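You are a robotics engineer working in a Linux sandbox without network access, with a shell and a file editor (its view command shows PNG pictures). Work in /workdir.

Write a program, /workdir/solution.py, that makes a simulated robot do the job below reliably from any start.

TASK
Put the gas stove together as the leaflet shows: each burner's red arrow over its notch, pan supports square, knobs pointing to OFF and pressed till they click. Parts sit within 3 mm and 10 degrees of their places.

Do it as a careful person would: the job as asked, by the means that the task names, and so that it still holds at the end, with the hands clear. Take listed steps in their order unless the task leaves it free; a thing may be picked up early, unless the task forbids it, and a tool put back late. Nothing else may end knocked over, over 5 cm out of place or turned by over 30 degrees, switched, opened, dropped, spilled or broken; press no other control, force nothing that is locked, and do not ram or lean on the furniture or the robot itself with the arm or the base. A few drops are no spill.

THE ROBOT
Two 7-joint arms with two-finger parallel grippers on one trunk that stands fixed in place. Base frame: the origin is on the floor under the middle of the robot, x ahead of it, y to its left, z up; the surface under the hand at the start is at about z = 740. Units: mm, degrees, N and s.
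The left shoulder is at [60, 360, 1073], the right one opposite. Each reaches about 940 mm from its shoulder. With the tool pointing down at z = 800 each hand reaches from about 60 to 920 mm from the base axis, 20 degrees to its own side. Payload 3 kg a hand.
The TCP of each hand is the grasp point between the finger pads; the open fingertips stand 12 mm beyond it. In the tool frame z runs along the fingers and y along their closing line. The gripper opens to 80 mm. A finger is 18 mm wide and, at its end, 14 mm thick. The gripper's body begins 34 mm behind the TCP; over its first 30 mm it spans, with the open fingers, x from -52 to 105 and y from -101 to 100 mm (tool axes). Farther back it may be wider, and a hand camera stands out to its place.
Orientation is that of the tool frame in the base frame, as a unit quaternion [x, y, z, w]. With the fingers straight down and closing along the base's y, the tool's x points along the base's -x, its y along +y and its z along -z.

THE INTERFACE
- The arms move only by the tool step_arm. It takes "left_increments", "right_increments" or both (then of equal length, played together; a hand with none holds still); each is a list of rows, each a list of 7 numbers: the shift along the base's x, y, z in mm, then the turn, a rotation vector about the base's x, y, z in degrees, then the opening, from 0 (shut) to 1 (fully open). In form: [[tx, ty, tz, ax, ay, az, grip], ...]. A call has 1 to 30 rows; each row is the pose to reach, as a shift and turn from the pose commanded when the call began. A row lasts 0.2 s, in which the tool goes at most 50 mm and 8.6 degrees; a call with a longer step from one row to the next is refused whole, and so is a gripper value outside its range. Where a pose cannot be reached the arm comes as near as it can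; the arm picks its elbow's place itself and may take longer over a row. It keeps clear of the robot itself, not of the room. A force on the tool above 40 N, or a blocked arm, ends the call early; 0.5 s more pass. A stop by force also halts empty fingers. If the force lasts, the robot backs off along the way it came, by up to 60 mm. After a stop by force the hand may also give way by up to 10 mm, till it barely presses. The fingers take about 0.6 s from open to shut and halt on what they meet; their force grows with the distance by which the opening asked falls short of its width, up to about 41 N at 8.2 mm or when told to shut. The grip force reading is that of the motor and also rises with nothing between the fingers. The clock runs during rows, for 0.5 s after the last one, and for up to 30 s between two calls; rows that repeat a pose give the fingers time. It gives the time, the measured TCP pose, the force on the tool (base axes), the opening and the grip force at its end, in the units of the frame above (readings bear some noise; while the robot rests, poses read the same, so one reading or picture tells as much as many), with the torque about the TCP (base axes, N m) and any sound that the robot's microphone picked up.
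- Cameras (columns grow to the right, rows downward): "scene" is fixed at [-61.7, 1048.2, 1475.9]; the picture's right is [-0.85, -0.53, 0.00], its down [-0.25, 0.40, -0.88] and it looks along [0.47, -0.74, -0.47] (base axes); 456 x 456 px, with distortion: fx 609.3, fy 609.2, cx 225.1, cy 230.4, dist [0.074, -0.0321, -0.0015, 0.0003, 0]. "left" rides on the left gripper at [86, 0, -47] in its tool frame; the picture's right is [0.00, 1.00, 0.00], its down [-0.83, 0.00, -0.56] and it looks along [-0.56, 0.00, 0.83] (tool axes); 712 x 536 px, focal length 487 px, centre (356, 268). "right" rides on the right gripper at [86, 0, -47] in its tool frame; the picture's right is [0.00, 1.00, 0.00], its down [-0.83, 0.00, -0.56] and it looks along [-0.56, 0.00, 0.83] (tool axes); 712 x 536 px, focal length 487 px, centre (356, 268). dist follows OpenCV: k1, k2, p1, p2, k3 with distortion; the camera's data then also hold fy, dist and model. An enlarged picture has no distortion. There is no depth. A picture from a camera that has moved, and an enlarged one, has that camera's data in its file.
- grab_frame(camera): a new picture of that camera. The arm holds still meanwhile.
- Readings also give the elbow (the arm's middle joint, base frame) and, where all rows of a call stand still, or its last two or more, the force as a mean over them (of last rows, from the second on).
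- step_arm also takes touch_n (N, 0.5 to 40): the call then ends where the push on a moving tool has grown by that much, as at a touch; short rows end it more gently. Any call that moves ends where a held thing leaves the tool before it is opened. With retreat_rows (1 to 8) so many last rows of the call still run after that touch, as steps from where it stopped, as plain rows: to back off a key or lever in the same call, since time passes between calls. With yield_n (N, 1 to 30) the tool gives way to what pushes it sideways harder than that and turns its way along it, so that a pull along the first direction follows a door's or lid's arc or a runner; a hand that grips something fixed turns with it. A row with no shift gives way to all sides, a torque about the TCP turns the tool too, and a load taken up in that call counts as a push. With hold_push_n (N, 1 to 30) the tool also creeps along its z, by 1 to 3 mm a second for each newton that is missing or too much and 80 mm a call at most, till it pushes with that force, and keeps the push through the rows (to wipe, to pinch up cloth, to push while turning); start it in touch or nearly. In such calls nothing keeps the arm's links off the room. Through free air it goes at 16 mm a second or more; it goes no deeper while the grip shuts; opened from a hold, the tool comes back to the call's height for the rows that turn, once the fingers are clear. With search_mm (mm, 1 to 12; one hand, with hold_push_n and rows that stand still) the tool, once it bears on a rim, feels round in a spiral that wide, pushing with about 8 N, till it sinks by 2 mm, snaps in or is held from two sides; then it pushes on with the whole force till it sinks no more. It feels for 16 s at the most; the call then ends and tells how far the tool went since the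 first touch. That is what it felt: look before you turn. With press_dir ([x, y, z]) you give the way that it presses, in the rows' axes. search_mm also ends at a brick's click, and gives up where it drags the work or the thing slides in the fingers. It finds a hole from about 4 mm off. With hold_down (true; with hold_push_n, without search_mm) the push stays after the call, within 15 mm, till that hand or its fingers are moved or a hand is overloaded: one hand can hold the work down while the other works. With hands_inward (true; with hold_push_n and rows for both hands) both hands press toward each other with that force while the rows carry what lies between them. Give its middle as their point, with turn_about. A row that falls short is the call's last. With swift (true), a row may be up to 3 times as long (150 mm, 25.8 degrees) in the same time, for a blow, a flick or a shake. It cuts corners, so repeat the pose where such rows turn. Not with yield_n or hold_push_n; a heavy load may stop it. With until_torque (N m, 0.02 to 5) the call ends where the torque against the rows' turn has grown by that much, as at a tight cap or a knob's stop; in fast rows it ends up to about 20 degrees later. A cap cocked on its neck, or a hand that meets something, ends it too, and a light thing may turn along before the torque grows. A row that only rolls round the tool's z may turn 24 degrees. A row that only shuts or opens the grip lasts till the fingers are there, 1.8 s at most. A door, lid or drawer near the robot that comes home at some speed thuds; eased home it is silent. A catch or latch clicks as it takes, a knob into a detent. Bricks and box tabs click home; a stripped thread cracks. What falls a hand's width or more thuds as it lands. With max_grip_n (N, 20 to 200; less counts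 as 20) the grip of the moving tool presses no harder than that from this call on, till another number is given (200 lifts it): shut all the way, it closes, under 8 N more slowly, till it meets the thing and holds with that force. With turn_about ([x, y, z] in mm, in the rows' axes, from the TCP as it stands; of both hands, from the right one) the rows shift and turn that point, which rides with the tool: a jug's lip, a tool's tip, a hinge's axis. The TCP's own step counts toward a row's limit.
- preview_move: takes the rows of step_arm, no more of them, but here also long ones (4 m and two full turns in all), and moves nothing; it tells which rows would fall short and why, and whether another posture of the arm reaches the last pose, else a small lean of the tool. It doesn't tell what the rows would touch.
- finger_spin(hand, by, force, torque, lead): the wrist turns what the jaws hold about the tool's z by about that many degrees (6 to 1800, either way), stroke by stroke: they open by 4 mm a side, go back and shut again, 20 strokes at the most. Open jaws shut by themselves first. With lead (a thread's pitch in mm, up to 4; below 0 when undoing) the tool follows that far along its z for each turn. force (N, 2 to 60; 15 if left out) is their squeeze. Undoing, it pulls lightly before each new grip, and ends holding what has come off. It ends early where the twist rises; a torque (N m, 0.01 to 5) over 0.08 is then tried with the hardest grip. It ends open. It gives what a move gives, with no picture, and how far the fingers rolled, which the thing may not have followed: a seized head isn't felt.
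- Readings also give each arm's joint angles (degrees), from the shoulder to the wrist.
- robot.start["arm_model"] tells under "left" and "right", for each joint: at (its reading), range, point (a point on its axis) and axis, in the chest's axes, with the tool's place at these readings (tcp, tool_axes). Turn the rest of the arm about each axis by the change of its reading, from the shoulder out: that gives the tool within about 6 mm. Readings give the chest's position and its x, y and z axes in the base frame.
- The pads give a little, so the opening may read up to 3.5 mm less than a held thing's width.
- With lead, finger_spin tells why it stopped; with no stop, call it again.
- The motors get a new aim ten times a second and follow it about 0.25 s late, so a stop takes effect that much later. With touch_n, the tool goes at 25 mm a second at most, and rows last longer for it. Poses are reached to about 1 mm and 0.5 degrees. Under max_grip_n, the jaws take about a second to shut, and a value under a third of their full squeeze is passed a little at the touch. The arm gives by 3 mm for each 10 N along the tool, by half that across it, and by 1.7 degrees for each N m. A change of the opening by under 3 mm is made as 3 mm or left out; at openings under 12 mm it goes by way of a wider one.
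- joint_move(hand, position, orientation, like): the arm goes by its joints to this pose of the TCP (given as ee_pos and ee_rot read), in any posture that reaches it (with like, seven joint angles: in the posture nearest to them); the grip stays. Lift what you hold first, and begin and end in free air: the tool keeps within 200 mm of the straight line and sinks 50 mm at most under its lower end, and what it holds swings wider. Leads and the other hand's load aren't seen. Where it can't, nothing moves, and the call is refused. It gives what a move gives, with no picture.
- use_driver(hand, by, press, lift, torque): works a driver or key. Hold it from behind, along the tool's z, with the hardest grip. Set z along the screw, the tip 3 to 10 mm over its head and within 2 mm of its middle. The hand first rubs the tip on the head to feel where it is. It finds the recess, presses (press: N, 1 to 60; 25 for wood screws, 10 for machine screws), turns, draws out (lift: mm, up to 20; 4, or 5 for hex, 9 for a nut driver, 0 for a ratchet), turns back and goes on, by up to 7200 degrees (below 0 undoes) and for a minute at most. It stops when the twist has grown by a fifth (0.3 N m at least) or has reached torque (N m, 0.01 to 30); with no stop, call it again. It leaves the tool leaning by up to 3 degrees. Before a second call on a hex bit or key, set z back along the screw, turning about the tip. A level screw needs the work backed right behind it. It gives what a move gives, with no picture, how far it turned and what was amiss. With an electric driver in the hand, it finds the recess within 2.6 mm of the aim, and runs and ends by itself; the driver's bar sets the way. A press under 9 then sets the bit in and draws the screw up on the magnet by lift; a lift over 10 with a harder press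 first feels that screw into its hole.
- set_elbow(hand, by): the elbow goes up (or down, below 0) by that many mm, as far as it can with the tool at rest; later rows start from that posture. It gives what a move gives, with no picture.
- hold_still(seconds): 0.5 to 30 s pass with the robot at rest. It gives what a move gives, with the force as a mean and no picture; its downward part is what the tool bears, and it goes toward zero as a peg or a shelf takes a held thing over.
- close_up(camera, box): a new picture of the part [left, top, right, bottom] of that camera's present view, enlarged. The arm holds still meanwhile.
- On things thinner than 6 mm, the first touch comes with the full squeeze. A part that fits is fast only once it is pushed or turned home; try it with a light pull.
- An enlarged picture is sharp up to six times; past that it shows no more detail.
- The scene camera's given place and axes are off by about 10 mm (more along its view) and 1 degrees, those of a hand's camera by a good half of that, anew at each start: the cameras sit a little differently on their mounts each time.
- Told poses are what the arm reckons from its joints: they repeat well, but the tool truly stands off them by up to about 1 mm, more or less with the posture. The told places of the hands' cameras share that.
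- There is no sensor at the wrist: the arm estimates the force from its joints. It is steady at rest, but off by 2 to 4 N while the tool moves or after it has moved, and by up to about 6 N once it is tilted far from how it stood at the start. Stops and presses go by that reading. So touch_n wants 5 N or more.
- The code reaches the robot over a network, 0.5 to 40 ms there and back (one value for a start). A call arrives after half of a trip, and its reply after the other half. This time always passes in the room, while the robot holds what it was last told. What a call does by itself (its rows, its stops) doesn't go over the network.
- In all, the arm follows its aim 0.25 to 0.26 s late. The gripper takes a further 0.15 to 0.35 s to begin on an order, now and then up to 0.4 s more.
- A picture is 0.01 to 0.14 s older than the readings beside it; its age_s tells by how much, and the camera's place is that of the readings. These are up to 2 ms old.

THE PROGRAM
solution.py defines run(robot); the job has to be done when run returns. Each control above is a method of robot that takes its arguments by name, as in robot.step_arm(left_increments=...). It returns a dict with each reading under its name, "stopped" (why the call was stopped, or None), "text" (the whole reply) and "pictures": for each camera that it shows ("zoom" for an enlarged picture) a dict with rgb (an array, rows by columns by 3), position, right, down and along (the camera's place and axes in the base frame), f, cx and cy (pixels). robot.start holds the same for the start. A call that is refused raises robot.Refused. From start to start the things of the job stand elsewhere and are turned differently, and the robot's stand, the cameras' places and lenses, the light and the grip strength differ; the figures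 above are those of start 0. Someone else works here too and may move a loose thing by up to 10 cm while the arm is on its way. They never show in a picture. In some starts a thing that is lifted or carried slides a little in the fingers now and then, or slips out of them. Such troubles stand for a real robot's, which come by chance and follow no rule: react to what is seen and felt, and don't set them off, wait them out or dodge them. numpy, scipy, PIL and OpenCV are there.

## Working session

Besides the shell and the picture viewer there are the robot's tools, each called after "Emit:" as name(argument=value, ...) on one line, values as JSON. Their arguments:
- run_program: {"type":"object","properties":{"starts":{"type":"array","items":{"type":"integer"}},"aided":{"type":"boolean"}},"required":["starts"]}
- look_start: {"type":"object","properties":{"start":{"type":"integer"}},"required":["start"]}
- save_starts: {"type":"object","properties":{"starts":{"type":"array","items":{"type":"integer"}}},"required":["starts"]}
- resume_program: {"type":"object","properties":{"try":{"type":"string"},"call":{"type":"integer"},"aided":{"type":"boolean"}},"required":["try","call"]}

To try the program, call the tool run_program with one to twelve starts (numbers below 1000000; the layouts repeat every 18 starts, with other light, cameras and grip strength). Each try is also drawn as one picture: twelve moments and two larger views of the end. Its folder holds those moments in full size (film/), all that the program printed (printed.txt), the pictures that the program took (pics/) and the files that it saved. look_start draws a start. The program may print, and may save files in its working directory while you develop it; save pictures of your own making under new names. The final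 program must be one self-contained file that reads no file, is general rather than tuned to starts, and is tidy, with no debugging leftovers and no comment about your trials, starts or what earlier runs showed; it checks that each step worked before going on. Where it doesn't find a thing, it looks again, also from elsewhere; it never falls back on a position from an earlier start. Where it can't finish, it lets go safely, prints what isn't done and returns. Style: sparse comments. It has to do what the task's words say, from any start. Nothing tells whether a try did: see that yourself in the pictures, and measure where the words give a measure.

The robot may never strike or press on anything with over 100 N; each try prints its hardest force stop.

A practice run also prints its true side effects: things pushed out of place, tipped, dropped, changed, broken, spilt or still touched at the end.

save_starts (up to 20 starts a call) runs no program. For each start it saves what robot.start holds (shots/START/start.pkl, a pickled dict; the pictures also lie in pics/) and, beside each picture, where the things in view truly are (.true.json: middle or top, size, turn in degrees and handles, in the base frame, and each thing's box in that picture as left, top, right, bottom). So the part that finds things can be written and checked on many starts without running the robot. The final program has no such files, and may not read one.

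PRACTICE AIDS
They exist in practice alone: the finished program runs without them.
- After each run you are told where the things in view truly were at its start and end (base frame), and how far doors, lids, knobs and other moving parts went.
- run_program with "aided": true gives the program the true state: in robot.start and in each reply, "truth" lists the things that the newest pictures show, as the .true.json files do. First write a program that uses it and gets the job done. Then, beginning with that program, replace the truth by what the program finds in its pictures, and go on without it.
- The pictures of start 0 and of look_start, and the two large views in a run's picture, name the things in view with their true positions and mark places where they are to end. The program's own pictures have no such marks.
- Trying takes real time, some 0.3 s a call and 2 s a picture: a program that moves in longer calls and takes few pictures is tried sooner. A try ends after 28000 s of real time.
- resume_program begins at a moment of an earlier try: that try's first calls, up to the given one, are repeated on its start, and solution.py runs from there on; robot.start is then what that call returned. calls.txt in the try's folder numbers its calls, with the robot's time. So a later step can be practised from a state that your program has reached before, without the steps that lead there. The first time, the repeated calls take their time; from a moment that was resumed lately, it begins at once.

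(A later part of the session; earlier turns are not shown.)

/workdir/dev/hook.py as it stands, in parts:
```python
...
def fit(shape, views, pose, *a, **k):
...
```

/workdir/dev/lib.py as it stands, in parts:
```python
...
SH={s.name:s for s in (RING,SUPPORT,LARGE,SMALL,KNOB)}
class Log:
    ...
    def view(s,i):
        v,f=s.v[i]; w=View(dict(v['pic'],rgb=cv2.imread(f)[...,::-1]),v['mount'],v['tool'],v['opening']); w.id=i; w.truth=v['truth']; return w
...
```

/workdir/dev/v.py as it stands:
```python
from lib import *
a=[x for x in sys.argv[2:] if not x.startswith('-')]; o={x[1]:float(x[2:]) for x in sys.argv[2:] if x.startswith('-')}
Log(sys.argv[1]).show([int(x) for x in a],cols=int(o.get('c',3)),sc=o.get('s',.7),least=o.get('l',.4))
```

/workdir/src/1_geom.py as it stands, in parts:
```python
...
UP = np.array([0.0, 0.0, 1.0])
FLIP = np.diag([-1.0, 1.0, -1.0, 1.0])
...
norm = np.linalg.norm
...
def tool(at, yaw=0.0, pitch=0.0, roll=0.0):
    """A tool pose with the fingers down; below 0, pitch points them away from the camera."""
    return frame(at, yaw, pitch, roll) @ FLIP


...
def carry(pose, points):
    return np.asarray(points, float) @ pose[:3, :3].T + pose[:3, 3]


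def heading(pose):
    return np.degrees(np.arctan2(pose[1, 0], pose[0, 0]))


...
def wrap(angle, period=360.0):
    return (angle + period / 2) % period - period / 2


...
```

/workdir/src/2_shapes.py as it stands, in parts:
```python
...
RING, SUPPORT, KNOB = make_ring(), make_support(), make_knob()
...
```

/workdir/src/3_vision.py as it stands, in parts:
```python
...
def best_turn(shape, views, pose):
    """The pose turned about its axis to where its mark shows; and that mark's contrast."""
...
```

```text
truly, at the end (base frame, mm): burner drip ring middle [723.0, -22.0, 814.0], turned -65.0 degrees; large brass burner middle [723.0, -22.0, 830.0], turned -91.0 degrees; pan support middle [723.0, -22.0, 836.0], turned 0.0 degrees; burner drip ring middle [722.0, -278.0, 814.0], turned 38.0 degrees; small brass burner middle [723.0, -278.0, 830.0], turned -90.0 degrees; pan support middle [723.0, -278.0, 836.0], turned -90.0 degrees; gas knob middle [595.0, -183.0, 822.0], turned -85.0 degrees; gas knob middle [595.0, -117.0, 822.0], turned -89.0 degrees
  fit knob (V262) [463.5 -163.5 738.8 y111.4 l0.0] 0.67 c1.28 err [ 0.5  0.4 -1.1] y-1 tl0
 374 265    fit knob (V265) [462.6 -163.8 740.2 y109.8 l0.1] 0.72 c1.25 err [-0.3  0.1  0.3] y-2 tl0
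 374 265   approach -> True
 378 267    feel short 0.7 lat [-0.3 -0.1] F [0.8, -0.8, 2.4]  q [36, 48, 18, 98, -22, 38, 76]
 380 268    shut 30.8 25.6
 381 269   lower left [594.6 -116.8 811.6 y0.1 l0.0] ..
 390 274    fit knob (V274) [593.2 -116.5 836.2 y0.1 l2.2] 0.65 c0.31 err [-0.3  0.6  0.2] y-3 tl1
 393 277    fit knob (V277) [594.9 -117.2 831.9 y0.3 l0.9] 0.65 c0.28 err [-0.2 -0.1  0.9] y-2 tl2
 396 279    feel short 1.2 lat [ 0.2 -0.5] F [1.0, 0.3, 0.6]  q [14, 53, 36, 84, -37, 55, -40]
 396 279   lower -> True
 399 281   inspect left knob[594.7 -117.2 812.8 y-0.2 l0.4] 1
 405 287    fit knob (V284 V287) [594.1 -116.6 812.3 y1.3 l1.1] 0.63 c1.39 err [-0.6  0.4  1.3] y0 tl0
 405 287   inspect -> True
 405 287   press left knob[594.1 -116.6 812.3 y1.3 l1.1]
 407 288    shut 0.0 20.2
 412 291    feel short 3.1 lat [ 0.5 -0.5] F [-0.6, -1.4, 5.2]  q [20, 49, 29, 84, -27, 54, 11]
 418 299    ['heard: snap'] [-6.1, 4.8, 21.7] [0.0, 0.1, 0.1]
 420 301  fit_part knob -1
 420 302   direct -> plan(3.9 left knob[502.4 -96.3 738.8 y35.2 l0.0] pick<502.4 -96.3 761.8 y-5 p-8 r-0> end<594.6 -182.8 834.6 y-40 p-8 r0>)
 425 306    fit knob (V306) [503.9 -96.8 739.2 y34.3 l0.0] 0.63 c1.27 err [ 0.9  0.2 -0.7] y0 tl0
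 428 309    fit knob (V309) [503.4 -96.9 740.1 y32.3 l0.1] 0.72 c1.25 err [0.4 0.1 0.1] y-2 tl0
 428 309   approach -> True
 431 311    feel short -0.6 lat [-0.3  0.1] F [-0.1, 0.9, 1.5]  q [30, 43, 15, 108, -34, 27, 63]
 433 312    shut 30.8 26.0
 435 313   lower left [594.6 -182.8 811.6 y0.1 l0.0] ..
 441 318    fit knob (V318) [594.8 -184.2 835.8 y-0.2 l2.2] 0.69 c0.06 err [-0.4 -0.8 -0.2] y-5 tl2
 443 321    fit knob (V321) [595.0 -182.3 832.2 y-0.2 l0.3] 0.68 c0.07 err [ 0.  -0.3 -0.7] y-5 tl1
 447 323    feel short -0.4 lat [ 0.4 -0.1] F [-0.5, 0.5, 2.0]  q [27, 56, 26, 75, -30, 49, 20]
 447 323   lower -> True
 450 325   inspect left knob[595.0 -183.1 811.2 y-0.3 l0.3] -1
 454 331    fit knob (V328 V331) [594.1 -182.4 812.5 y5.0 l0.9] 0.64 c1.36 err [-0.7  0.7  1.5] y0 tl0
 454 331   inspect -> True
 454 331   press left knob[594.1 -182.4 812.5 y5.0 l0.9]
 456 332    shut 0.0 18.4
 461 335    feel short 2.7 lat [-0.1 -0.6] F [0.0, -0.4, 6.4]  q [28, 58, 27, 67, -26, 61, 12]
 466 343    ['heard: snap'] [-4.7, 6.7, 19.7] [0.8, -0.3, 0.0]
 474 346  END real 474s

start 14: the program ran to its end; ended at 499 s after 373 calls; force stops 0; side effects: none; picture: runs/012_start14/film.png
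truly, at the start (base frame, mm): burner drip ring middle [472.0, 327.0, 746.0], turned 77.0 degrees; large brass burner middle [429.0, 99.0, 754.0], turned -144.0 degrees; pan support middle [762.0, 260.0, 765.0], turned -171.0 degrees; burner drip ring middle [483.0, -528.0, 746.0], turned -85.0 degrees; small brass burner middle [423.0, -349.0, 754.0], turned -142.0 degrees; pan support middle [682.0, -577.0, 765.0], turned -15.0 degrees; gas knob middle [411.0, -59.0, 752.0], turned -108.0 degrees; gas knob middle [439.0, -168.0, 752.0], turned -26.0 degrees; gas stove middle [652.0, -150.0, 784.0], turned -90.0 degrees; stove leaflet middle [931.0, -197.0, 873.0], turned -85.0 degrees
truly, at the end (base frame, mm): burner drip ring middle [673.0, -22.0, 814.0], turned 120.0 degrees; large brass burner middle [673.0, -21.0, 830.0], turned -90.0 degrees; pan support middle [673.0, -23.0, 836.0], turned 180.0 degrees; burner drip ring middle [672.0, -279.0, 814.0], turned -84.0 degrees; small brass burner middle [673.0, -279.0, 830.0], turned -90.0 degrees; pan support middle [674.0, -278.0, 836.0], turned 0.0 degrees; gas knob middle [545.0, -117.0, 822.0], turned -94.0 degrees; gas knob middle [545.0, -183.0, 822.0], turned -88.0 degrees
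395 286    fit knob (V286) [411.3 -59.9 738.5 y-18.0 l0.0] 0.65 c1.25 err [ 0.4 -0.9 -1.4] y-0 tl0
 398 289    fit knob (V289) [410.7 -59.9 739.7 y-17.2 l0.1] 0.73 c1.18 err [-0.3 -0.9 -0.3] y1 tl0
 398 289   approach -> True
 402 291    feel short -0.1 lat [0.3 0.4] F [1.0, 0.1, 0.4]  q [55, 33, -4, 126, 6, 22, 49]
 403 292    shut 30.6 24.1
 405 293   lower left [544.2 -117.7 811.5 y-0.0 l0.0] ..
 410 298    fit knob (V298) [543.3 -118.1 837.2 y1.8 l1.0] 0.77 c0.87 err [-0.5 -1.   0.3] y3 tl0
 413 301    fit knob (V301) [543.9 -117.8 831.0 y0.8 l0.2] 0.75 c0.83 err [-0.1 -0.7  0.1] y4 tl1
 416 303    feel short 0.2 lat [-0.1  0.1] F [0.0, -2.1, 0.0]  q [51, 40, -8, 97, 6, 43, 58]
 416 303   lower -> True
 420 305   inspect left knob[544.0 -117.5 811.7 y-0.2 l0.3] 1
 426 311    fit knob (V308 V311) [544.4 -117.8 811.7 y-4.0 l0.4] 0.68 c1.38 err [-0.6 -0.7  0.8] y0 tl0
 426 311   inspect -> True
 426 311   press left knob[544.4 -117.8 811.7 y-4.0 l0.4]
 428 312    shut 0.0 18.7
 433 315    feel short 4.0 lat [ 0.8 -0.3] F [-0.4, 0.4, 1.2] touch q [42, 39, 2, 96, -2, 45, 0]
 441 326    ['heard: snap'] [-5.5, 5.2, 23.1] [-1.6, -0.3, -0.6]
 444 328  fit_part knob -1
 444 329   direct -> plan(2.6 left knob[439.4 -166.8 739.6 y64.7 l0.0] pick<439.4 -166.8 762.6 y5 p0 r-0> end<544.2 -183.7 834.5 y-60 p0 r0>)
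 449 333    fit knob (V333) [439.7 -168.5 738.6 y63.4 l0.0] 0.65 c1.26 err [ 0.7 -0.5 -1.3] y-1 tl0
 452 336    fit knob (V336) [439.3 -168.7 739.7 y61.6 l0.1] 0.71 c1.22 err [ 0.3 -0.7 -0.2] y-2 tl0
 452 336   approach -> True
 455 338    feel short 1.1 lat [ 0.6 -0.1] F [0.1, 0.0, 0.9]  q [57, 44, -3, 102, 3, 34, 54]
 457 339    shut 30.6 23.7
 459 340   lower left [544.2 -183.7 811.5 y-0.0 l0.0] ..
 466 345    fit knob (V345) [543.0 -183.2 836.7 y-1.0 l1.5] 0.77 c1.07 err [-0.7 -0.   0.7] y-3 tl1
 468 348    fit knob (V348) [544.2 -184.0 831.9 y-0.3 l0.8] 0.76 c1.08 err [-0.8 -0.8  0.9] y-3 tl1
 471 350    feel short 1.3 lat [-0.7 -0.1] F [0.5, 0.4, 2.3]  q [45, 49, 4, 80, -7, 51, -6]
 471 350   lower -> True
 474 352   inspect left knob[543.4 -183.8 812.8 y0.1 l0.2] -1
 479 358    fit knob (V355 V358) [544.2 -184.2 811.9 y2.1 l0.8] 0.65 c1.40 err [-0.7 -1.1  0.9] y0 tl0
 479 358   inspect -> True
 479 358   press left knob[544.2 -184.2 811.9 y2.1 l0.8]
 481 359    shut 0.0 19.2
 486 362    feel short 4.0 lat [ 0.5 -0.5] F [-0.2, 0.2, 6.8]  q [46, 47, 3, 81, -3, 52, 5]
 491 370    ['heard: snap'] [-5.1, 6.4, 20.9] [0.1, 0.1, -1.5]
 499 373  END real 480s

start 15: the program ran to its end; ended at 488 s after 349 calls; force stops 0; side effects: none; picture: runs/012_start15/film.png
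truly, at the start (base frame, mm): burner drip ring middle [453.0, 259.0, 746.0], turned -125.0 degrees; large brass burner middle [421.0, 12.0, 754.0], turned 180.0 degrees; pan support middle [727.0, 245.0, 765.0], turned 50.0 degrees; burner drip ring middle [479.0, -623.0, 746.0], turned 159.0 degrees; small brass burner middle [412.0, -416.0, 754.0], turned 88.0 degrees; pan support middle [742.0, -604.0, 765.0], turned -138.0 degrees; gas knob middle [416.0, -91.0, 752.0], turned 121.0 degrees; gas knob middle [430.0, -217.0, 752.0], turned -142.0 degrees; gas stove middle [652.0, -200.0, 784.0], turned -90.0 degrees
truly, at the end (base frame, mm): burner drip ring middle [673.0, -73.0, 814.0], turned -156.0 degrees; large brass burner middle [674.0, -72.0, 830.0], turned -90.0 degrees; pan support middle [673.0, -72.0, 836.0], turned 90.0 degrees; burner drip ring middle [673.0, -328.0, 814.0], turned 158.0 degrees; small brass burner middle [673.0, -328.0, 830.0], turned -90.0 degrees; pan support middle [673.0, -329.0, 836.0], turned -180.0 degrees; gas knob middle [545.0, -233.0, 822.0], turned -92.0 degrees; gas knob middle [545.0, -167.0, 822.0], turned -91.0 degrees
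) [430.0 -216.9 738.8 y-51.5 l0.0] 0.70 c1.31 err [ 0.   0.1 -1.1] y0 tl0
 373 264    fit knob (V264) [430.3 -216.9 739.2 y-50.8 l0.0] 0.78 c1.33 err [ 0.3  0.1 -0.8] y1 tl0
 373 264   approach -> True
 378 266    feel short -0.2 lat [ 0.2 -0.3] F [0.4, 1.1, 1.9]  q [50, 50, 9, 92, -10, 39, 43]
 379 267    shut 30.9 27.3
 381 268   lower left [544.9 -166.9 810.5 y-0.1 l0.0] ..
 388 273    fit knob (V273) [543.9 -166.8 836.8 y2.4 l0.9] 0.80 c0.84 err [-0.1 -0.  -0.1] y1 tl0
 390 276    fit knob (V276) [544.9 -166.9 830.5 y0.2 l0.5] 0.80 c0.86 err [-0.   0.2  0.5] y1 tl1
 394 278    feel short 0.7 lat [-0.1 -0.4] F [-0.2, 0.8, 2.6]  q [47, 46, 0, 86, 0, 48, 75]
 394 278   lower -> True
 396 280   inspect left knob[544.9 -167.3 811.3 y0.1 l0.1] 1
 403 286    fit knob (V283 V286) [544.9 -166.6 810.9 y-1.7 l1.2] 0.72 c1.40 err [ 0.1  0.3 -0. ] y-1 tl0
 403 286   inspect -> True
 403 286   press left knob[544.9 -166.6 810.9 y-1.7 l1.2]
 405 287    shut 0.0 17.0
 409 290    feel short 4.5 lat [ 0.6 -0.3] F [-1.6, 0.5, 0.2] touch q [38, 46, 12, 85, -12, 51, 9]
 418 301    ['heard: snap'] [-7.5, 7.2, 22.2] [1.1, -0.2, -0.3]
 420 303  fit_part knob -1
 425 305   direct -> plan(5.1 right knob[415.6 -90.8 740.3 y-149.2 l0.0] pick<415.6 -90.8 763.3 y-9 p8 r-0> end<545.0 -233.2 834.2 y140 p8 r0>)
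 431 309    fit knob (V309) [415.5 -91.5 740.0 y-148.5 l0.0] 0.77 c1.36 err [-0.5 -0.5  0. ] y0 tl0
 434 312    fit knob (V312) [415.8 -91.8 740.1 y-148.7 l0.0] 0.75 c1.40 err [-0.2 -0.8  0.1] y0 tl0
 434 312   approach -> True
 439 315    feel short 0.0 lat [ 0.6 -0.1] F [-0.9, -0.9, -0.8]  q [41, 24, -3, 141, 21, 21, 27]
 440 316    shut 30.9 27.7
 441 317   lower right [545.0 -233.2 811.2 y0.1 l0.0] ..
 453 323    fit knob (V323) [545.5 -233.5 836.0 y1.3 l2.1] 0.78 c0.99 err [ 0.9 -0.7  2. ] y1 tl0
 456 326    fit knob (V326) [545.0 -233.0 832.2 y0.2 l0.4] 0.78 c1.00 err [ 1.1 -1.1  2.2] y1 tl2
 459 328    feel short 2.3 lat [ 0.5 -0.3] F [2.8, -1.3, 5.6]  q [27, 16, -12, 141, -16, 18, -108]
 459 328   lower -> True
 462 330   inspect right knob[545.6 -233.4 813.5 y0.1 l0.3] -1
 472 336    fit knob (V333 V336) [545.1 -233.1 811.3 y-1.6 l0.1] 0.79 c1.30 err [ 0.1 -0.1  0.3] y0 tl0
 472 336   inspect -> True
 472 336   press right knob[545.1 -233.1 811.3 y-1.6 l0.1]
 474 337    shut 0.0 21.4
 479 340    feel short 4.2 lat [-0.   0.1] F [1.0, 0.7, 2.4] touch q [35, 16, -19, 137, 11, 28, -9]
 484 347    ['heard: snap'] [0.2, 0.0, -0.7] [-6.6, -2.2, 20.9]
 488 349  END real 476s
```

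```bash
cd /workdir; sed -i "s|^def _p(\*a): print(.*|_OUT = open('trace.txt', 'w', buffering=1)\ndef _p(*a): print('%4.0f %3d' % (_S['t'], _S['n']), ' ' * _S['depth'], *a, file=_OUT)|" dev/hook.py; grep -n "_OUT" dev/hook.py; for d in runs/012_start*; do echo "== $d"; grep -E "STOP|WRIST|REFUSED|> False|Error|preview" $d/printed.txt | cut -c1-170 | sed 's/; the commanded pose is now the measured one//; s/(1 is at the shoulder)//'; done; cat runs/012_start4/calls.txt | sed -n 338,342p | cut -c1-300
```

```text
25:_OUT = open('trace.txt', 'w', buffering=1)
26:def _p(*a): print('%4.0f %3d' % (_S['t'], _S['n']), ' ' * _S['depth'], *a, file=_OUT)
== runs/012_start10
 164 114   approach -> False
== runs/012_start11
 115  80    STOP stopped in row 6 (left hand): the held thing left the tool [574.2, 318.1, 795.6] 0.0 80.0 11
 183 132    STOP stopped in row 11 (right hand): the held thing left the tool [485.5, -713.1, 843.9] 11.5 0.0 11
== runs/012_start12
== runs/012_start13
 365 257    preview left hand would fall short: row 4, 5, 6, 7, 8, 9, 10, 11 (row 4: joint 7 at its end ; short by 43.0 mm and 74.0 degrees; another
== runs/012_start14
 282 205   approach -> False
 298 217    STOP stopped in row 4 (left hand): the held thing left the tool [766.8, 222.0, 914.5] 0.0 77.7 5
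== runs/012_start15
== runs/012_start4
 475 340    STOP stopped in row 6 (right hand): the held thing left the tool [593.1, -230.9, 876.7] 44.4 0.0 6
== runs/012_start5
 354 254    preview left hand would fall short: row 7, 8 (row 7: joint 7 at its end ; short by 6.0 mm and 60.0 degrees; another posture of the arm r
 354 255    preview right hand would fall short: row 10, 11 (row 10: joint 7 at its end ; short by 5.0 mm and 49.0 degrees; another posture of the a
 406 291   inspect -> False
== runs/012_start6
 201 144    STOP stopped in row 4 (left hand): the held thing left the tool [476.8, 83.2, 871.3] 0.0 11.5 4
== runs/012_start7
 118  80    STOP stopped in row 6 (right hand): the held thing left the tool [424.4, 274.2, 796.8] 79.9 0.0 11
 199 137    STOP stopped in row 4 (right hand): the held thing left the tool [572.8, -673.0, 858.9] 79.9 0.0 15
 342 245    STOP stopped in row 5 (left hand): the held thing left the tool [687.2, 257.5, 826.0] 0.0 78.1 6
 364 264    STOP stopped in row 3 (left hand): the held thing left the tool [685.5, 257.2, 877.6] 0.0 78.1 5
== runs/012_start8
 324 236   approach -> False
 363 264    preview left hand would fall short: row 10, 11 (row 10: joint 7 at its end ; short by 8.0 mm and 90.0 degrees; another posture of the ar
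== runs/012_start9
338 471.5 s step_arm
339 473.1 s step_arm
340 474.7 s step_arm
341 475.9 s step_arm
342 477.4 s step_arm
```

```bash
cd /workdir && python3 dev/v.py 12.6 135 149 -c2 -s1 2>&1 | tail -3; cd dev; python3 v.py 12.6 135 149 -c2 -s1
```

```text
(no output)
```

View /workdir/dev/a.png

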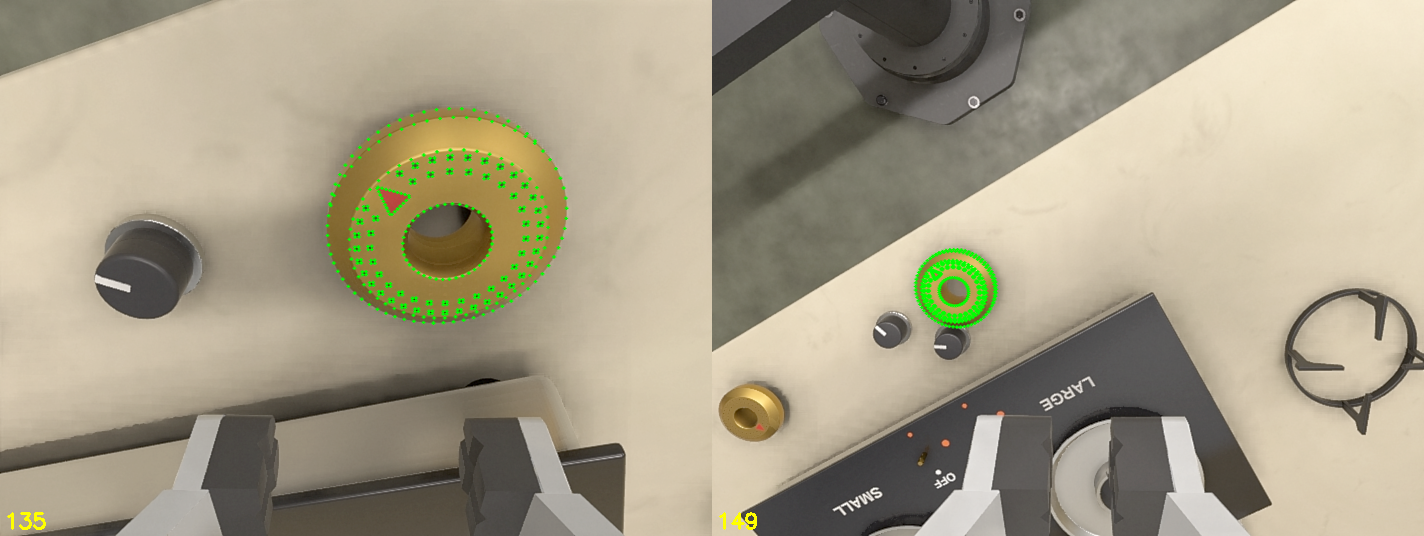

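```bash
cd /workdir && for s in 11 14 7; do grep -A7 -E "STOP" runs/012_start$s/printed.txt | grep -E "STOP|let_go|fit [a-z]" | cut -c1-150 | sed 's/stopped in//; s/: the held thing left the tool; the commanded pose is now the measured one//; s/ pick<.*//'; done; grep -B4 -A3 -E "> False" runs/012_start{10,14,8}/printed.txt | grep -E "fit [a-z]|direct|False"| cut -c10-170;  grep -B9 -E "> False" runs/012_start{4,5}/printed.txt | cut -c10-150
```

```text
 115  80    STOP  row 6 (left hand) [574.2, 318.1, 795.6] 0.0 80.0
 115  80   let_go plan(10.0 left drip ring[535.4 251.2 739.4 y-0.1 l0.1]
 120  85    fit drip ring (V85) [534.0 250.5 738.8 y-0.1 l0.0] 0.88  err [-0.   0.5 -1.2] y0 tl0
 125  90    fit drip ring (V90) [533.9 250.4 739.2 y-0.1 l0.1] 0.79  err [-0.1  0.4 -0.8] y0 tl0
 129  93    fit drip ring (V93) [533.9 250.2 739.6 y-0.1 l0.1] 0.86  err [-0.1  0.1 -0.4] y0 tl0
 183 132    STOP  row 11 (right hand) [485.5, -713.1, 843.9] 11.5 
 183 132   let_go plan(11.5 right drip ring[505.5 -635.5 740.3 y-0.1 l0.0]
 189 137    fit drip ring (V137) [507.0 -653.5 738.8 y-0.1 l0.0] 0.66  err [ 0.  -0.5 -1.2] y0 tl0
 194 142    fit drip ring (V142) [506.2 -652.8 740.4 y-0.1 l0.1] 0.84  err [-0.8  0.2  0.4] y0 tl0
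 198 145    fit drip ring (V145) [506.2 -652.8 740.3 y-0.1 l0.0] 0.90  err [-0.8  0.1  0.3] y0 tl0
 298 217    STOP  row 4 (left hand) [766.8, 222.0, 914.5] 0.0 77.7
 298 217   let_go plan(4.6 left pan support[773.8 177.6 740.4 y8.9 l0.1]
 305 222    fit pan support (V222) [779.5 198.5 739.3 y-4.6 l0.0] 0.89 c0.79 err [ 0.5 -0.5 -0.2] y0 tl0
 311 227    fit pan support (V227) [779.2 197.8 739.9 y-4.6 l0.1] 0.81 c0.78 err [ 0.2 -1.1  0.4] y0 tl0
 314 230    fit pan support (V230) [778.8 198.2 740.5 y-4.6 l0.1] 0.76 c0.74 err [-0.2 -0.8  1. ] y0 tl0
 118  80    STOP  row 6 (right hand) [424.4, 274.2, 796.8] 79.9 0.
 118  80   let_go plan(11.5 right drip ring[491.9 235.1 739.2 y-0.3 l0.2]
 130  86    fit drip ring (V86) [493.0 234.2 739.1 y-0.3 l0.0] 0.88  err [ 0.  -0.8 -0.9] y0 tl0
 140  92    fit drip ring (V92) [492.8 233.9 739.4 y-0.3 l0.1] 0.84  err [-0.1 -1.1 -0.6] y0 tl0
 144  95    fit drip ring (V95) [493.1 234.0 739.5 y-0.3 l0.2] 0.88  err [ 0.1 -1.  -0.5] y0 tl0
 199 137    STOP  row 4 (right hand) [572.8, -673.0, 858.9] 79.9 0
 199 137   let_go plan(11.0 right drip ring[521.5 -645.3 739.8 y-0.3 l0.0]
 206 142    fit drip ring (V142) [520.7 -632.0 739.0 y-0.3 l0.0] 0.62  err [-0.3 -1.  -1. ] y0 tl0
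 206 142    fit drip ring (V142) [855.6 -646.4 740.6 y-0.3 l0.0] 0.43  err [334.6 -15.4   0.6] y0 tl0
 211 147    fit drip ring (V147) [520.7 -630.9 739.8 y-0.3 l0.1] 0.72  err [-0.3  0.1 -0.2] y0 tl0
 342 245    STOP  row 5 (left hand) [687.2, 257.5, 826.0] 0.0 78.1
 342 245   let_go plan(6.3 left pan support[724.6 232.7 739.6 y-33.4 l0.1]
 347 250    fit pan support (V250) [722.8 232.1 739.0 y-33.8 l0.0] 0.89 c0.78 err [-0.2 -0.8 -0.5] y0 tl0
 352 255    fit pan support (V255) [723.3 232.3 739.4 y-33.8 l0.1] 0.82 c0.81 err [ 0.3 -0.7 -0.1] y0 tl0
 352 255    fit knob (V255) [936.1 48.8 740.0 y-32.8 l0.0] 0.36 c0.02 err [439.1 163.8   0. ] y58 tl0
 364 264    STOP  row 3 (left hand) [685.5, 257.2, 877.6] 0.0 78.1
 364 264   let_go plan(6.3 left pan support[723.2 232.0 739.6 y-33.8 l0.0]
 370 269    fit pan support (V269) [720.3 235.4 739.1 y-34.9 l0.0] 0.91 c0.80 err [-0.7 -0.6 -0.4] y0 tl0
 375 274    fit pan support (V274) [720.4 235.0 739.3 y-34.9 l0.1] 0.82 c0.81 err [-0.6 -0.9 -0.2] y0 tl0
 378 277    fit pan support (V277) [720.6 235.1 739.5 y-34.9 l0.0] 0.77 c0.81 err [-0.3 -0.9  0. ] y0 tl0
start10/printed.txt- 150 104   direct -> plan(10.3 right drip ring[466.2 -542.2 740.0 y0.0 l0.0] pick<504.0 -607.5 756.2 y30 p0 r-0> end<713.5 -347.8 823.5 y30 p
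start10/printed.txt- 156 108    fit drip ring (V108) [466.0 -541.3 739.9 y0.0 l0.1] 0.75  err [ 1.   0.7 -0.1] y0 tl0
start10/printed.txt- 160 111    fit drip ring (V111) [464.5 -540.9 739.9 y0.0 l0.1] 0.06  err [-8.5 82.1 -0.1] y0 tl0
start10/printed.txt- 164 114    fit drip ring (V114) [473.9 -624.3 740.1 y0.0 l0.0] 0.57  err [ 0.9 -1.3  0.1] y0 tl0
start10/printed.txt: 164 114   approach -> False
start10/printed.txt- 164 115   direct -> plan(11.6 right drip ring[473.9 -624.3 740.1 y0.0 l0.0] pick<454.4 -697.3 756.3 y-15 p0 r-0> end<652.6 -355.9 823.5 y-15
start10/printed.txt- 168 118    fit drip ring (V118) [473.4 -623.5 740.0 y0.0 l0.0] 0.76  err [ 0.4 -0.5  0. ] y0 tl0
start14/printed.txt- 268 195   direct -> plan(6.0 left pan support[763.5 259.6 740.0 y8.8 l0.0] pick<756.6 304.1 788.0 y-81 p-12 r0> end<672.6 22.0 859.5 y-90 p-
start14/printed.txt- 274 199    fit pan support (V199) [762.5 259.1 740.2 y9.0 l0.1] 0.81 c0.77 err [ 0.5 -0.8  0.7] y-0 tl0
start14/printed.txt- 278 202    fit pan support (V202) [762.1 260.1 740.2 y7.4 l0.1] 0.10 c0.20 err [-12.   81.1   0.7] y-2 tl0
start14/printed.txt- 282 205    fit pan support (V205) [774.2 177.8 739.5 y8.8 l0.0] 0.79 c0.60 err [ 0.2 -1.2 -0. ] y-0 tl0
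start14/printed.txt: 282 205   approach -> False
start14/printed.txt- 282 206   direct -> plan(4.6 left pan support[774.2 177.8 739.5 y8.8 l0.0] pick<767.2 222.2 787.5 y-81 p-12 r0> end<672.6 22.0 859.5 y-90 p-
start14/printed.txt- 287 209    fit pan support (V209) [774.0 177.3 739.9 y8.9 l0.1] 0.81 c0.79 err [-0.  -1.6  0.4] y-0 tl0
start8/printed.txt- 308 226   direct -> plan(6.8 right pan support[665.2 -612.8 738.7 y-7.8 l0.0] pick<659.1 -657.4 786.7 y82 p-12 r-0> end<672.9 -322.8 859.0 y9
start8/printed.txt- 315 230    fit pan support (V230) [664.3 -611.8 739.4 y-7.7 l0.1] 0.78 c0.82 err [ 0.3  0.2 -0.1] y0 tl0
start8/printed.txt- 318 233    fit pan support (V233) [667.3 -612.6 739.3 y-7.3 l0.1] 0.07 c0.13 err [ 62.4 -10.6  -0.2] y-0 tl0
start8/printed.txt- 324 236    fit pan support (V236) [605.4 -602.1 740.4 y-6.9 l0.1] 0.79 c0.65 err [ 0.4 -0.1  0.9] y0 tl0
start8/printed.txt: 324 236   approach -> False
start8/printed.txt- 324 237   direct -> plan(6.7 right pan support[605.4 -602.1 740.4 y-6.9 l0.1] pick<600.0 -646.8 788.4 y83 p-12 r0> end<672.9 -322.8 859.0 y90
start8/printed.txt- 329 240    fit pan support (V240) [605.5 -601.9 739.7 y-6.9 l0.1] 0.78 c0.82 err [0.5 0.1 0.2] y0 tl0
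start5/printed.txt- 370 267    feel short 0.4 lat [ 0.1 -0.5] F [0.6, -2.0, 0.8]  q [59, 43, -3, 105, -11, 33, -83]
start5/printed.txt- 372 268    shut 30.8 26.1
start5/printed.txt- 374 269   lower left [544.9 -117.3 811.5 y-0.1 l0.0] ..
start5/printed.txt- 385 275    fit knob (V275) [544.9 -117.5 835.2 y-0.0 l1.1] 0.76 c0.08 err [-0.1 -0.7  0.3] y7 tl0
start5/printed.txt- 389 277    feel short 0.4 lat [-0.   0.2] F [0.6, -1.9, 2.0]  q [61, 45, -21, 90, 26, 55, 28]
start5/printed.txt- 389 277   lower -> True
start5/printed.txt- 392 279   inspect left knob[544.9 -117.1 811.8 y-0.2 l0.0] 1
start5/printed.txt- 398 285    fit knob (V282 V285) [544.8 -117.2 811.6 y-6.6 l0.5] 0.74 c1.38 err [-0.1 -0.2  0.7] y0 tl0
start5/printed.txt- 406 291    fit knob (V288 V291) [545.1 -117.0 811.5 y-6.5 l0.6] 0.70 c1.42 err [ 0.1 -0.1  0.6] y1 tl0
start5/printed.txt: 406 291   inspect -> False
```

```bash
cd /workdir && grep -B16 "let_go.*False" runs/012_start4/printed.txt | cut -c1-170; cat > dev/t5.py <<'E'
from lib import *
# in-hand knob fits against the truth, for several bounds
import re
rows=[]
for s in (4,5,7,8,9,10,11,12,13,14,15):
    L=Log('12.%d'%s); last=-99
    for f in L.fits:
        if f['shape']=='knob' and 'pivot' in f['k']:
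            i=f['views'][0]
            if i-last>8:
                v=L.view(i); c=carry(f['pose'],UP*12)
                t=min([t for t in v.truth if 'knob' in t['name']],key=lambda t:norm(c-t['centre']))
                out=[]
                for b in ((1,2.5,6,3),(1,2.5,6,8),(1,2.5,4,14)):
                    p,sc=fit(KNOB,[v],f['start'],*b,**f['k']); out.append(wrap(heading(p)-t['yaw']-90))
                q,m=best_turn(KNOB,[v],p); out.append(wrap(heading(q)-t['yaw']-90))
                print(s,i,'prior %.0f'%wrap(heading(f['start'])-t['yaw']-90),np.round(out),'c%.2f'%m,'open %.1f'%v.opening, 'rel %.0f'%wrap(heading(v.tool@FLIP)-t['yaw']-90,90))
            last=i
E
cd dev; python3 t5.py
```

```text
 402 287    feel short 3.6 lat [ 0.1 -0.8] F [-0.5, 1.6, 5.6]  q [35, 53, 14, 72, -13, 56, 5]
 409 297    ['heard: snap'] [-8.1, 9.6, 24.9] [0.6, 0.5, 1.7]
 412 299  fit_part knob -1
 412 300   direct -> plan(7.8 left knob[499.7 -330.5 739.7 y-43.0 l0.0] pick<499.7 -330.5 762.7 y157 p24 r0> end<595.0 -233.1 833.9 y-160 p24 r0>)
 420 304    fit knob (V304) [498.9 -330.5 738.5 y-43.1 l0.0] 0.80 c0.98 err [-0.1 -0.5 -1.4] y-0 tl0
 423 307    fit knob (V307) [499.0 -330.5 738.9 y-44.0 l0.1] 0.78 c1.26 err [-0.  -0.5 -1.1] y-1 tl0
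 423 307   approach -> True
 427 309    feel short 0.1 lat [-0.1 -0.3] F [0.4, 2.0, 2.8]  q [44, 71, 24, 60, -56, 40, -115]
 428 310    shut 30.5 35.4
 430 311   lower left [595.0 -233.1 810.9 y0.1 l0.0] ..
 436 316    fit knob (V316) [594.8 -233.0 837.3 y1.5 l0.1] 0.72 c1.58 err [-0.2 -0.1 -0.6] y1 tl0
 439 319    fit knob (V319) [595.5 -233.5 831.8 y0.3 l0.5] 0.73 c1.61 err [ 0.5 -0.5  0.8] y0 tl0
 443 322    feel short 0.7 lat [0.1 0.5] F [0.6, 2.7, 4.2]  q [42, 62, 18, 60, -46, 58, -87]
 443 322   lower -> True
 446 324   inspect left knob[595.1 -232.7 811.6 y0.1 l0.3] -1
knob: the left arm fell short
 449 326   let_go plan(7.8 left knob[499.0 -330.5 738.9 y-44.0 l0.1] pick<499.7 -330.5 762.7 y157 p24 r0> end<595.0 -233.1 833.9 y-160 p24 r0>) False
4 269 prior -2 [-2. -2. -2.  1.] c1.27 open 30.5 rel -32
4 316 prior -0 [1. 1. 1. 1.] c1.58 open 30.5 rel 19
4 362 prior 2 [ 2.  2.  2. 78.] c0.18 open 30.7 rel 12
5 275 prior 7 [ 7.  7.  7. 99.] c0.09 open 30.8 rel 7
5 306 prior -0 [-0. -1. -0. -0.] c1.15 open 30.8 rel -20
5 349 prior -2 [-3. -4. -3. -2.] c1.00 open 29.7 rel 38
7 344 prior 2 [3. 4. 4. 8.] c0.91 open 31.1 rel -18
7 390 prior 1 [3. 4. 4. 2.] c0.25 open 30.7 rel 11
8 283 prior 0 [ 1.  1.  1. -5.] c0.97 open 31.0 rel 0
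8 326 prior 0 [-0. -0. -0. -3.] c0.66 open 31.0 rel 0
9 284 prior 0 [-1. -1. -1. -4.] c1.27 open 30.4 rel -40
9 330 prior -3 [ -3.  -3.  -3. 177.] c0.00 open 31.0 rel -13
10 285 prior -0 [1. 2. 2. 8.] c0.91 open 30.4 rel 10
10 334 prior -1 [ 1.  1.  1. -2.] c1.41 open 30.2 rel 19
11 308 prior 1 [  1.   2.   4. -61.] c0.09 open 30.4 rel 21
11 356 prior 1 [  2.   2.   4. -42.] c0.17 open 30.6 rel 31
12 275 prior 1 [1. 1. 1. 4.] c0.51 open 30.5 rel 11
12 319 prior -3 [-3. -3. -3. -6.] c0.59 open 30.7 rel -43
13 274 prior -3 [-3. -3. -3.  4.] c0.31 open 30.8 rel -13
13 318 prior -5 [-5. -5. -5. 84.] c0.06 open 30.5 rel 45
14 298 prior 1 [ 3.  4.  5. 12.] c0.87 open 30.6 rel 21
14 345 prior -2 [-3. -4. -4. -7.] c1.07 open 30.6 rel 28
15 273 prior -1 [1. 3. 3. 9.] c0.84 open 30.7 rel 29
15 323 prior -0 [ 1.  1.  1. -2.] c0.98 open 30.8 rel -40
```

```bash
cd /workdir && cat > dev/t6.py <<'E'
from lib import *
# approach fits: first view, second view, both
KEY={'drip ring':('ring',0),'pan support':('support',0),'large burner':('large',-90),'small burner':('small',-90),'knob':('knob',90)}
E={}
for s in (4,5,7,8,9,10,11,12,13,14,15):
    L=Log('12.%d'%s)
    for k,f in enumerate(L.fits):
        if f['a'][:1]==(2.5,) and f['shape'] in KEY and 'pivot' not in f['k'] and f['score']>.4 and f['a'][1]==.5:
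            g=[x for x in L.fits[:k] if x['a'][0]==8][-1]; sh=SH[f['shape']]
            v1,v2=L.view(g['views'][0]),L.view(f['views'][0]); c=carry(f['pose'],UP*sh.height/2)
            t=min([t for t in v2.truth if KEY[sh.name][0] in t['name']],key=lambda t:norm(c-t['centre']))
            both=fit(sh,[v1,v2],f['pose'],1.5,.5,.1,4 if sh.period else 0)[0]
            E.setdefault(sh.name,[]).append([np.r_[carry(p,UP*sh.height/2)-t['centre'],wrap(heading(p)-t['yaw']-KEY[sh.name][1],sh.period) if sh.period else 0] for p in (g['pose'],f['pose'],both)])
for k,e in E.items():
    e=np.array(e); print(k,len(e)); print(' rms',np.sqrt((e**2).mean(0)).round(2).tolist()); print(' max',abs(e).max(0).round(1).tolist())
E
cd dev; python3 t6.py
```

```text
drip ring 26
 rms [[0.42, 0.66, 0.58, 0.0], [0.42, 0.61, 0.52, 0.0], [0.4, 0.64, 0.51, 0.0]]
 max [[0.8, 1.6, 1.5, 0.0], [1.2, 1.5, 1.4, 0.0], [1.0, 1.5, 1.3, 0.0]]
large burner 11
 rms [[0.58, 0.54, 0.58, 0.33], [0.56, 0.47, 0.46, 0.34], [0.65, 0.52, 0.4, 0.32]]
 max [[1.0, 0.9, 1.0, 0.5], [1.0, 0.9, 0.8, 0.5], [1.3, 0.9, 0.7, 0.5]]
small burner 11
 rms [[0.6, 0.56, 0.54, 0.3], [0.49, 0.51, 0.46, 0.32], [0.59, 0.56, 0.54, 0.3]]
 max [[1.6, 0.9, 1.3, 0.5], [1.2, 0.8, 0.8, 0.7], [1.5, 0.9, 1.2, 0.6]]
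pan support 25
 rms [[0.52, 0.95, 0.49, 0.33], [0.53, 0.84, 0.64, 0.32], [0.5, 0.89, 0.57, 0.32]]
 max [[1.1, 2.4, 1.6, 0.5], [1.0, 1.8, 1.9, 0.6], [1.0, 2.2, 1.8, 0.6]]
knob 22
 rms [[0.54, 0.49, 1.11, 0.66], [0.42, 0.49, 0.64, 1.49], [0.37, 0.47, 0.63, 0.6]]
 max [[1.0, 1.1, 2.1, 1.5], [0.8, 0.9, 1.4, 3.0], [0.9, 0.9, 1.5, 1.8]]
```

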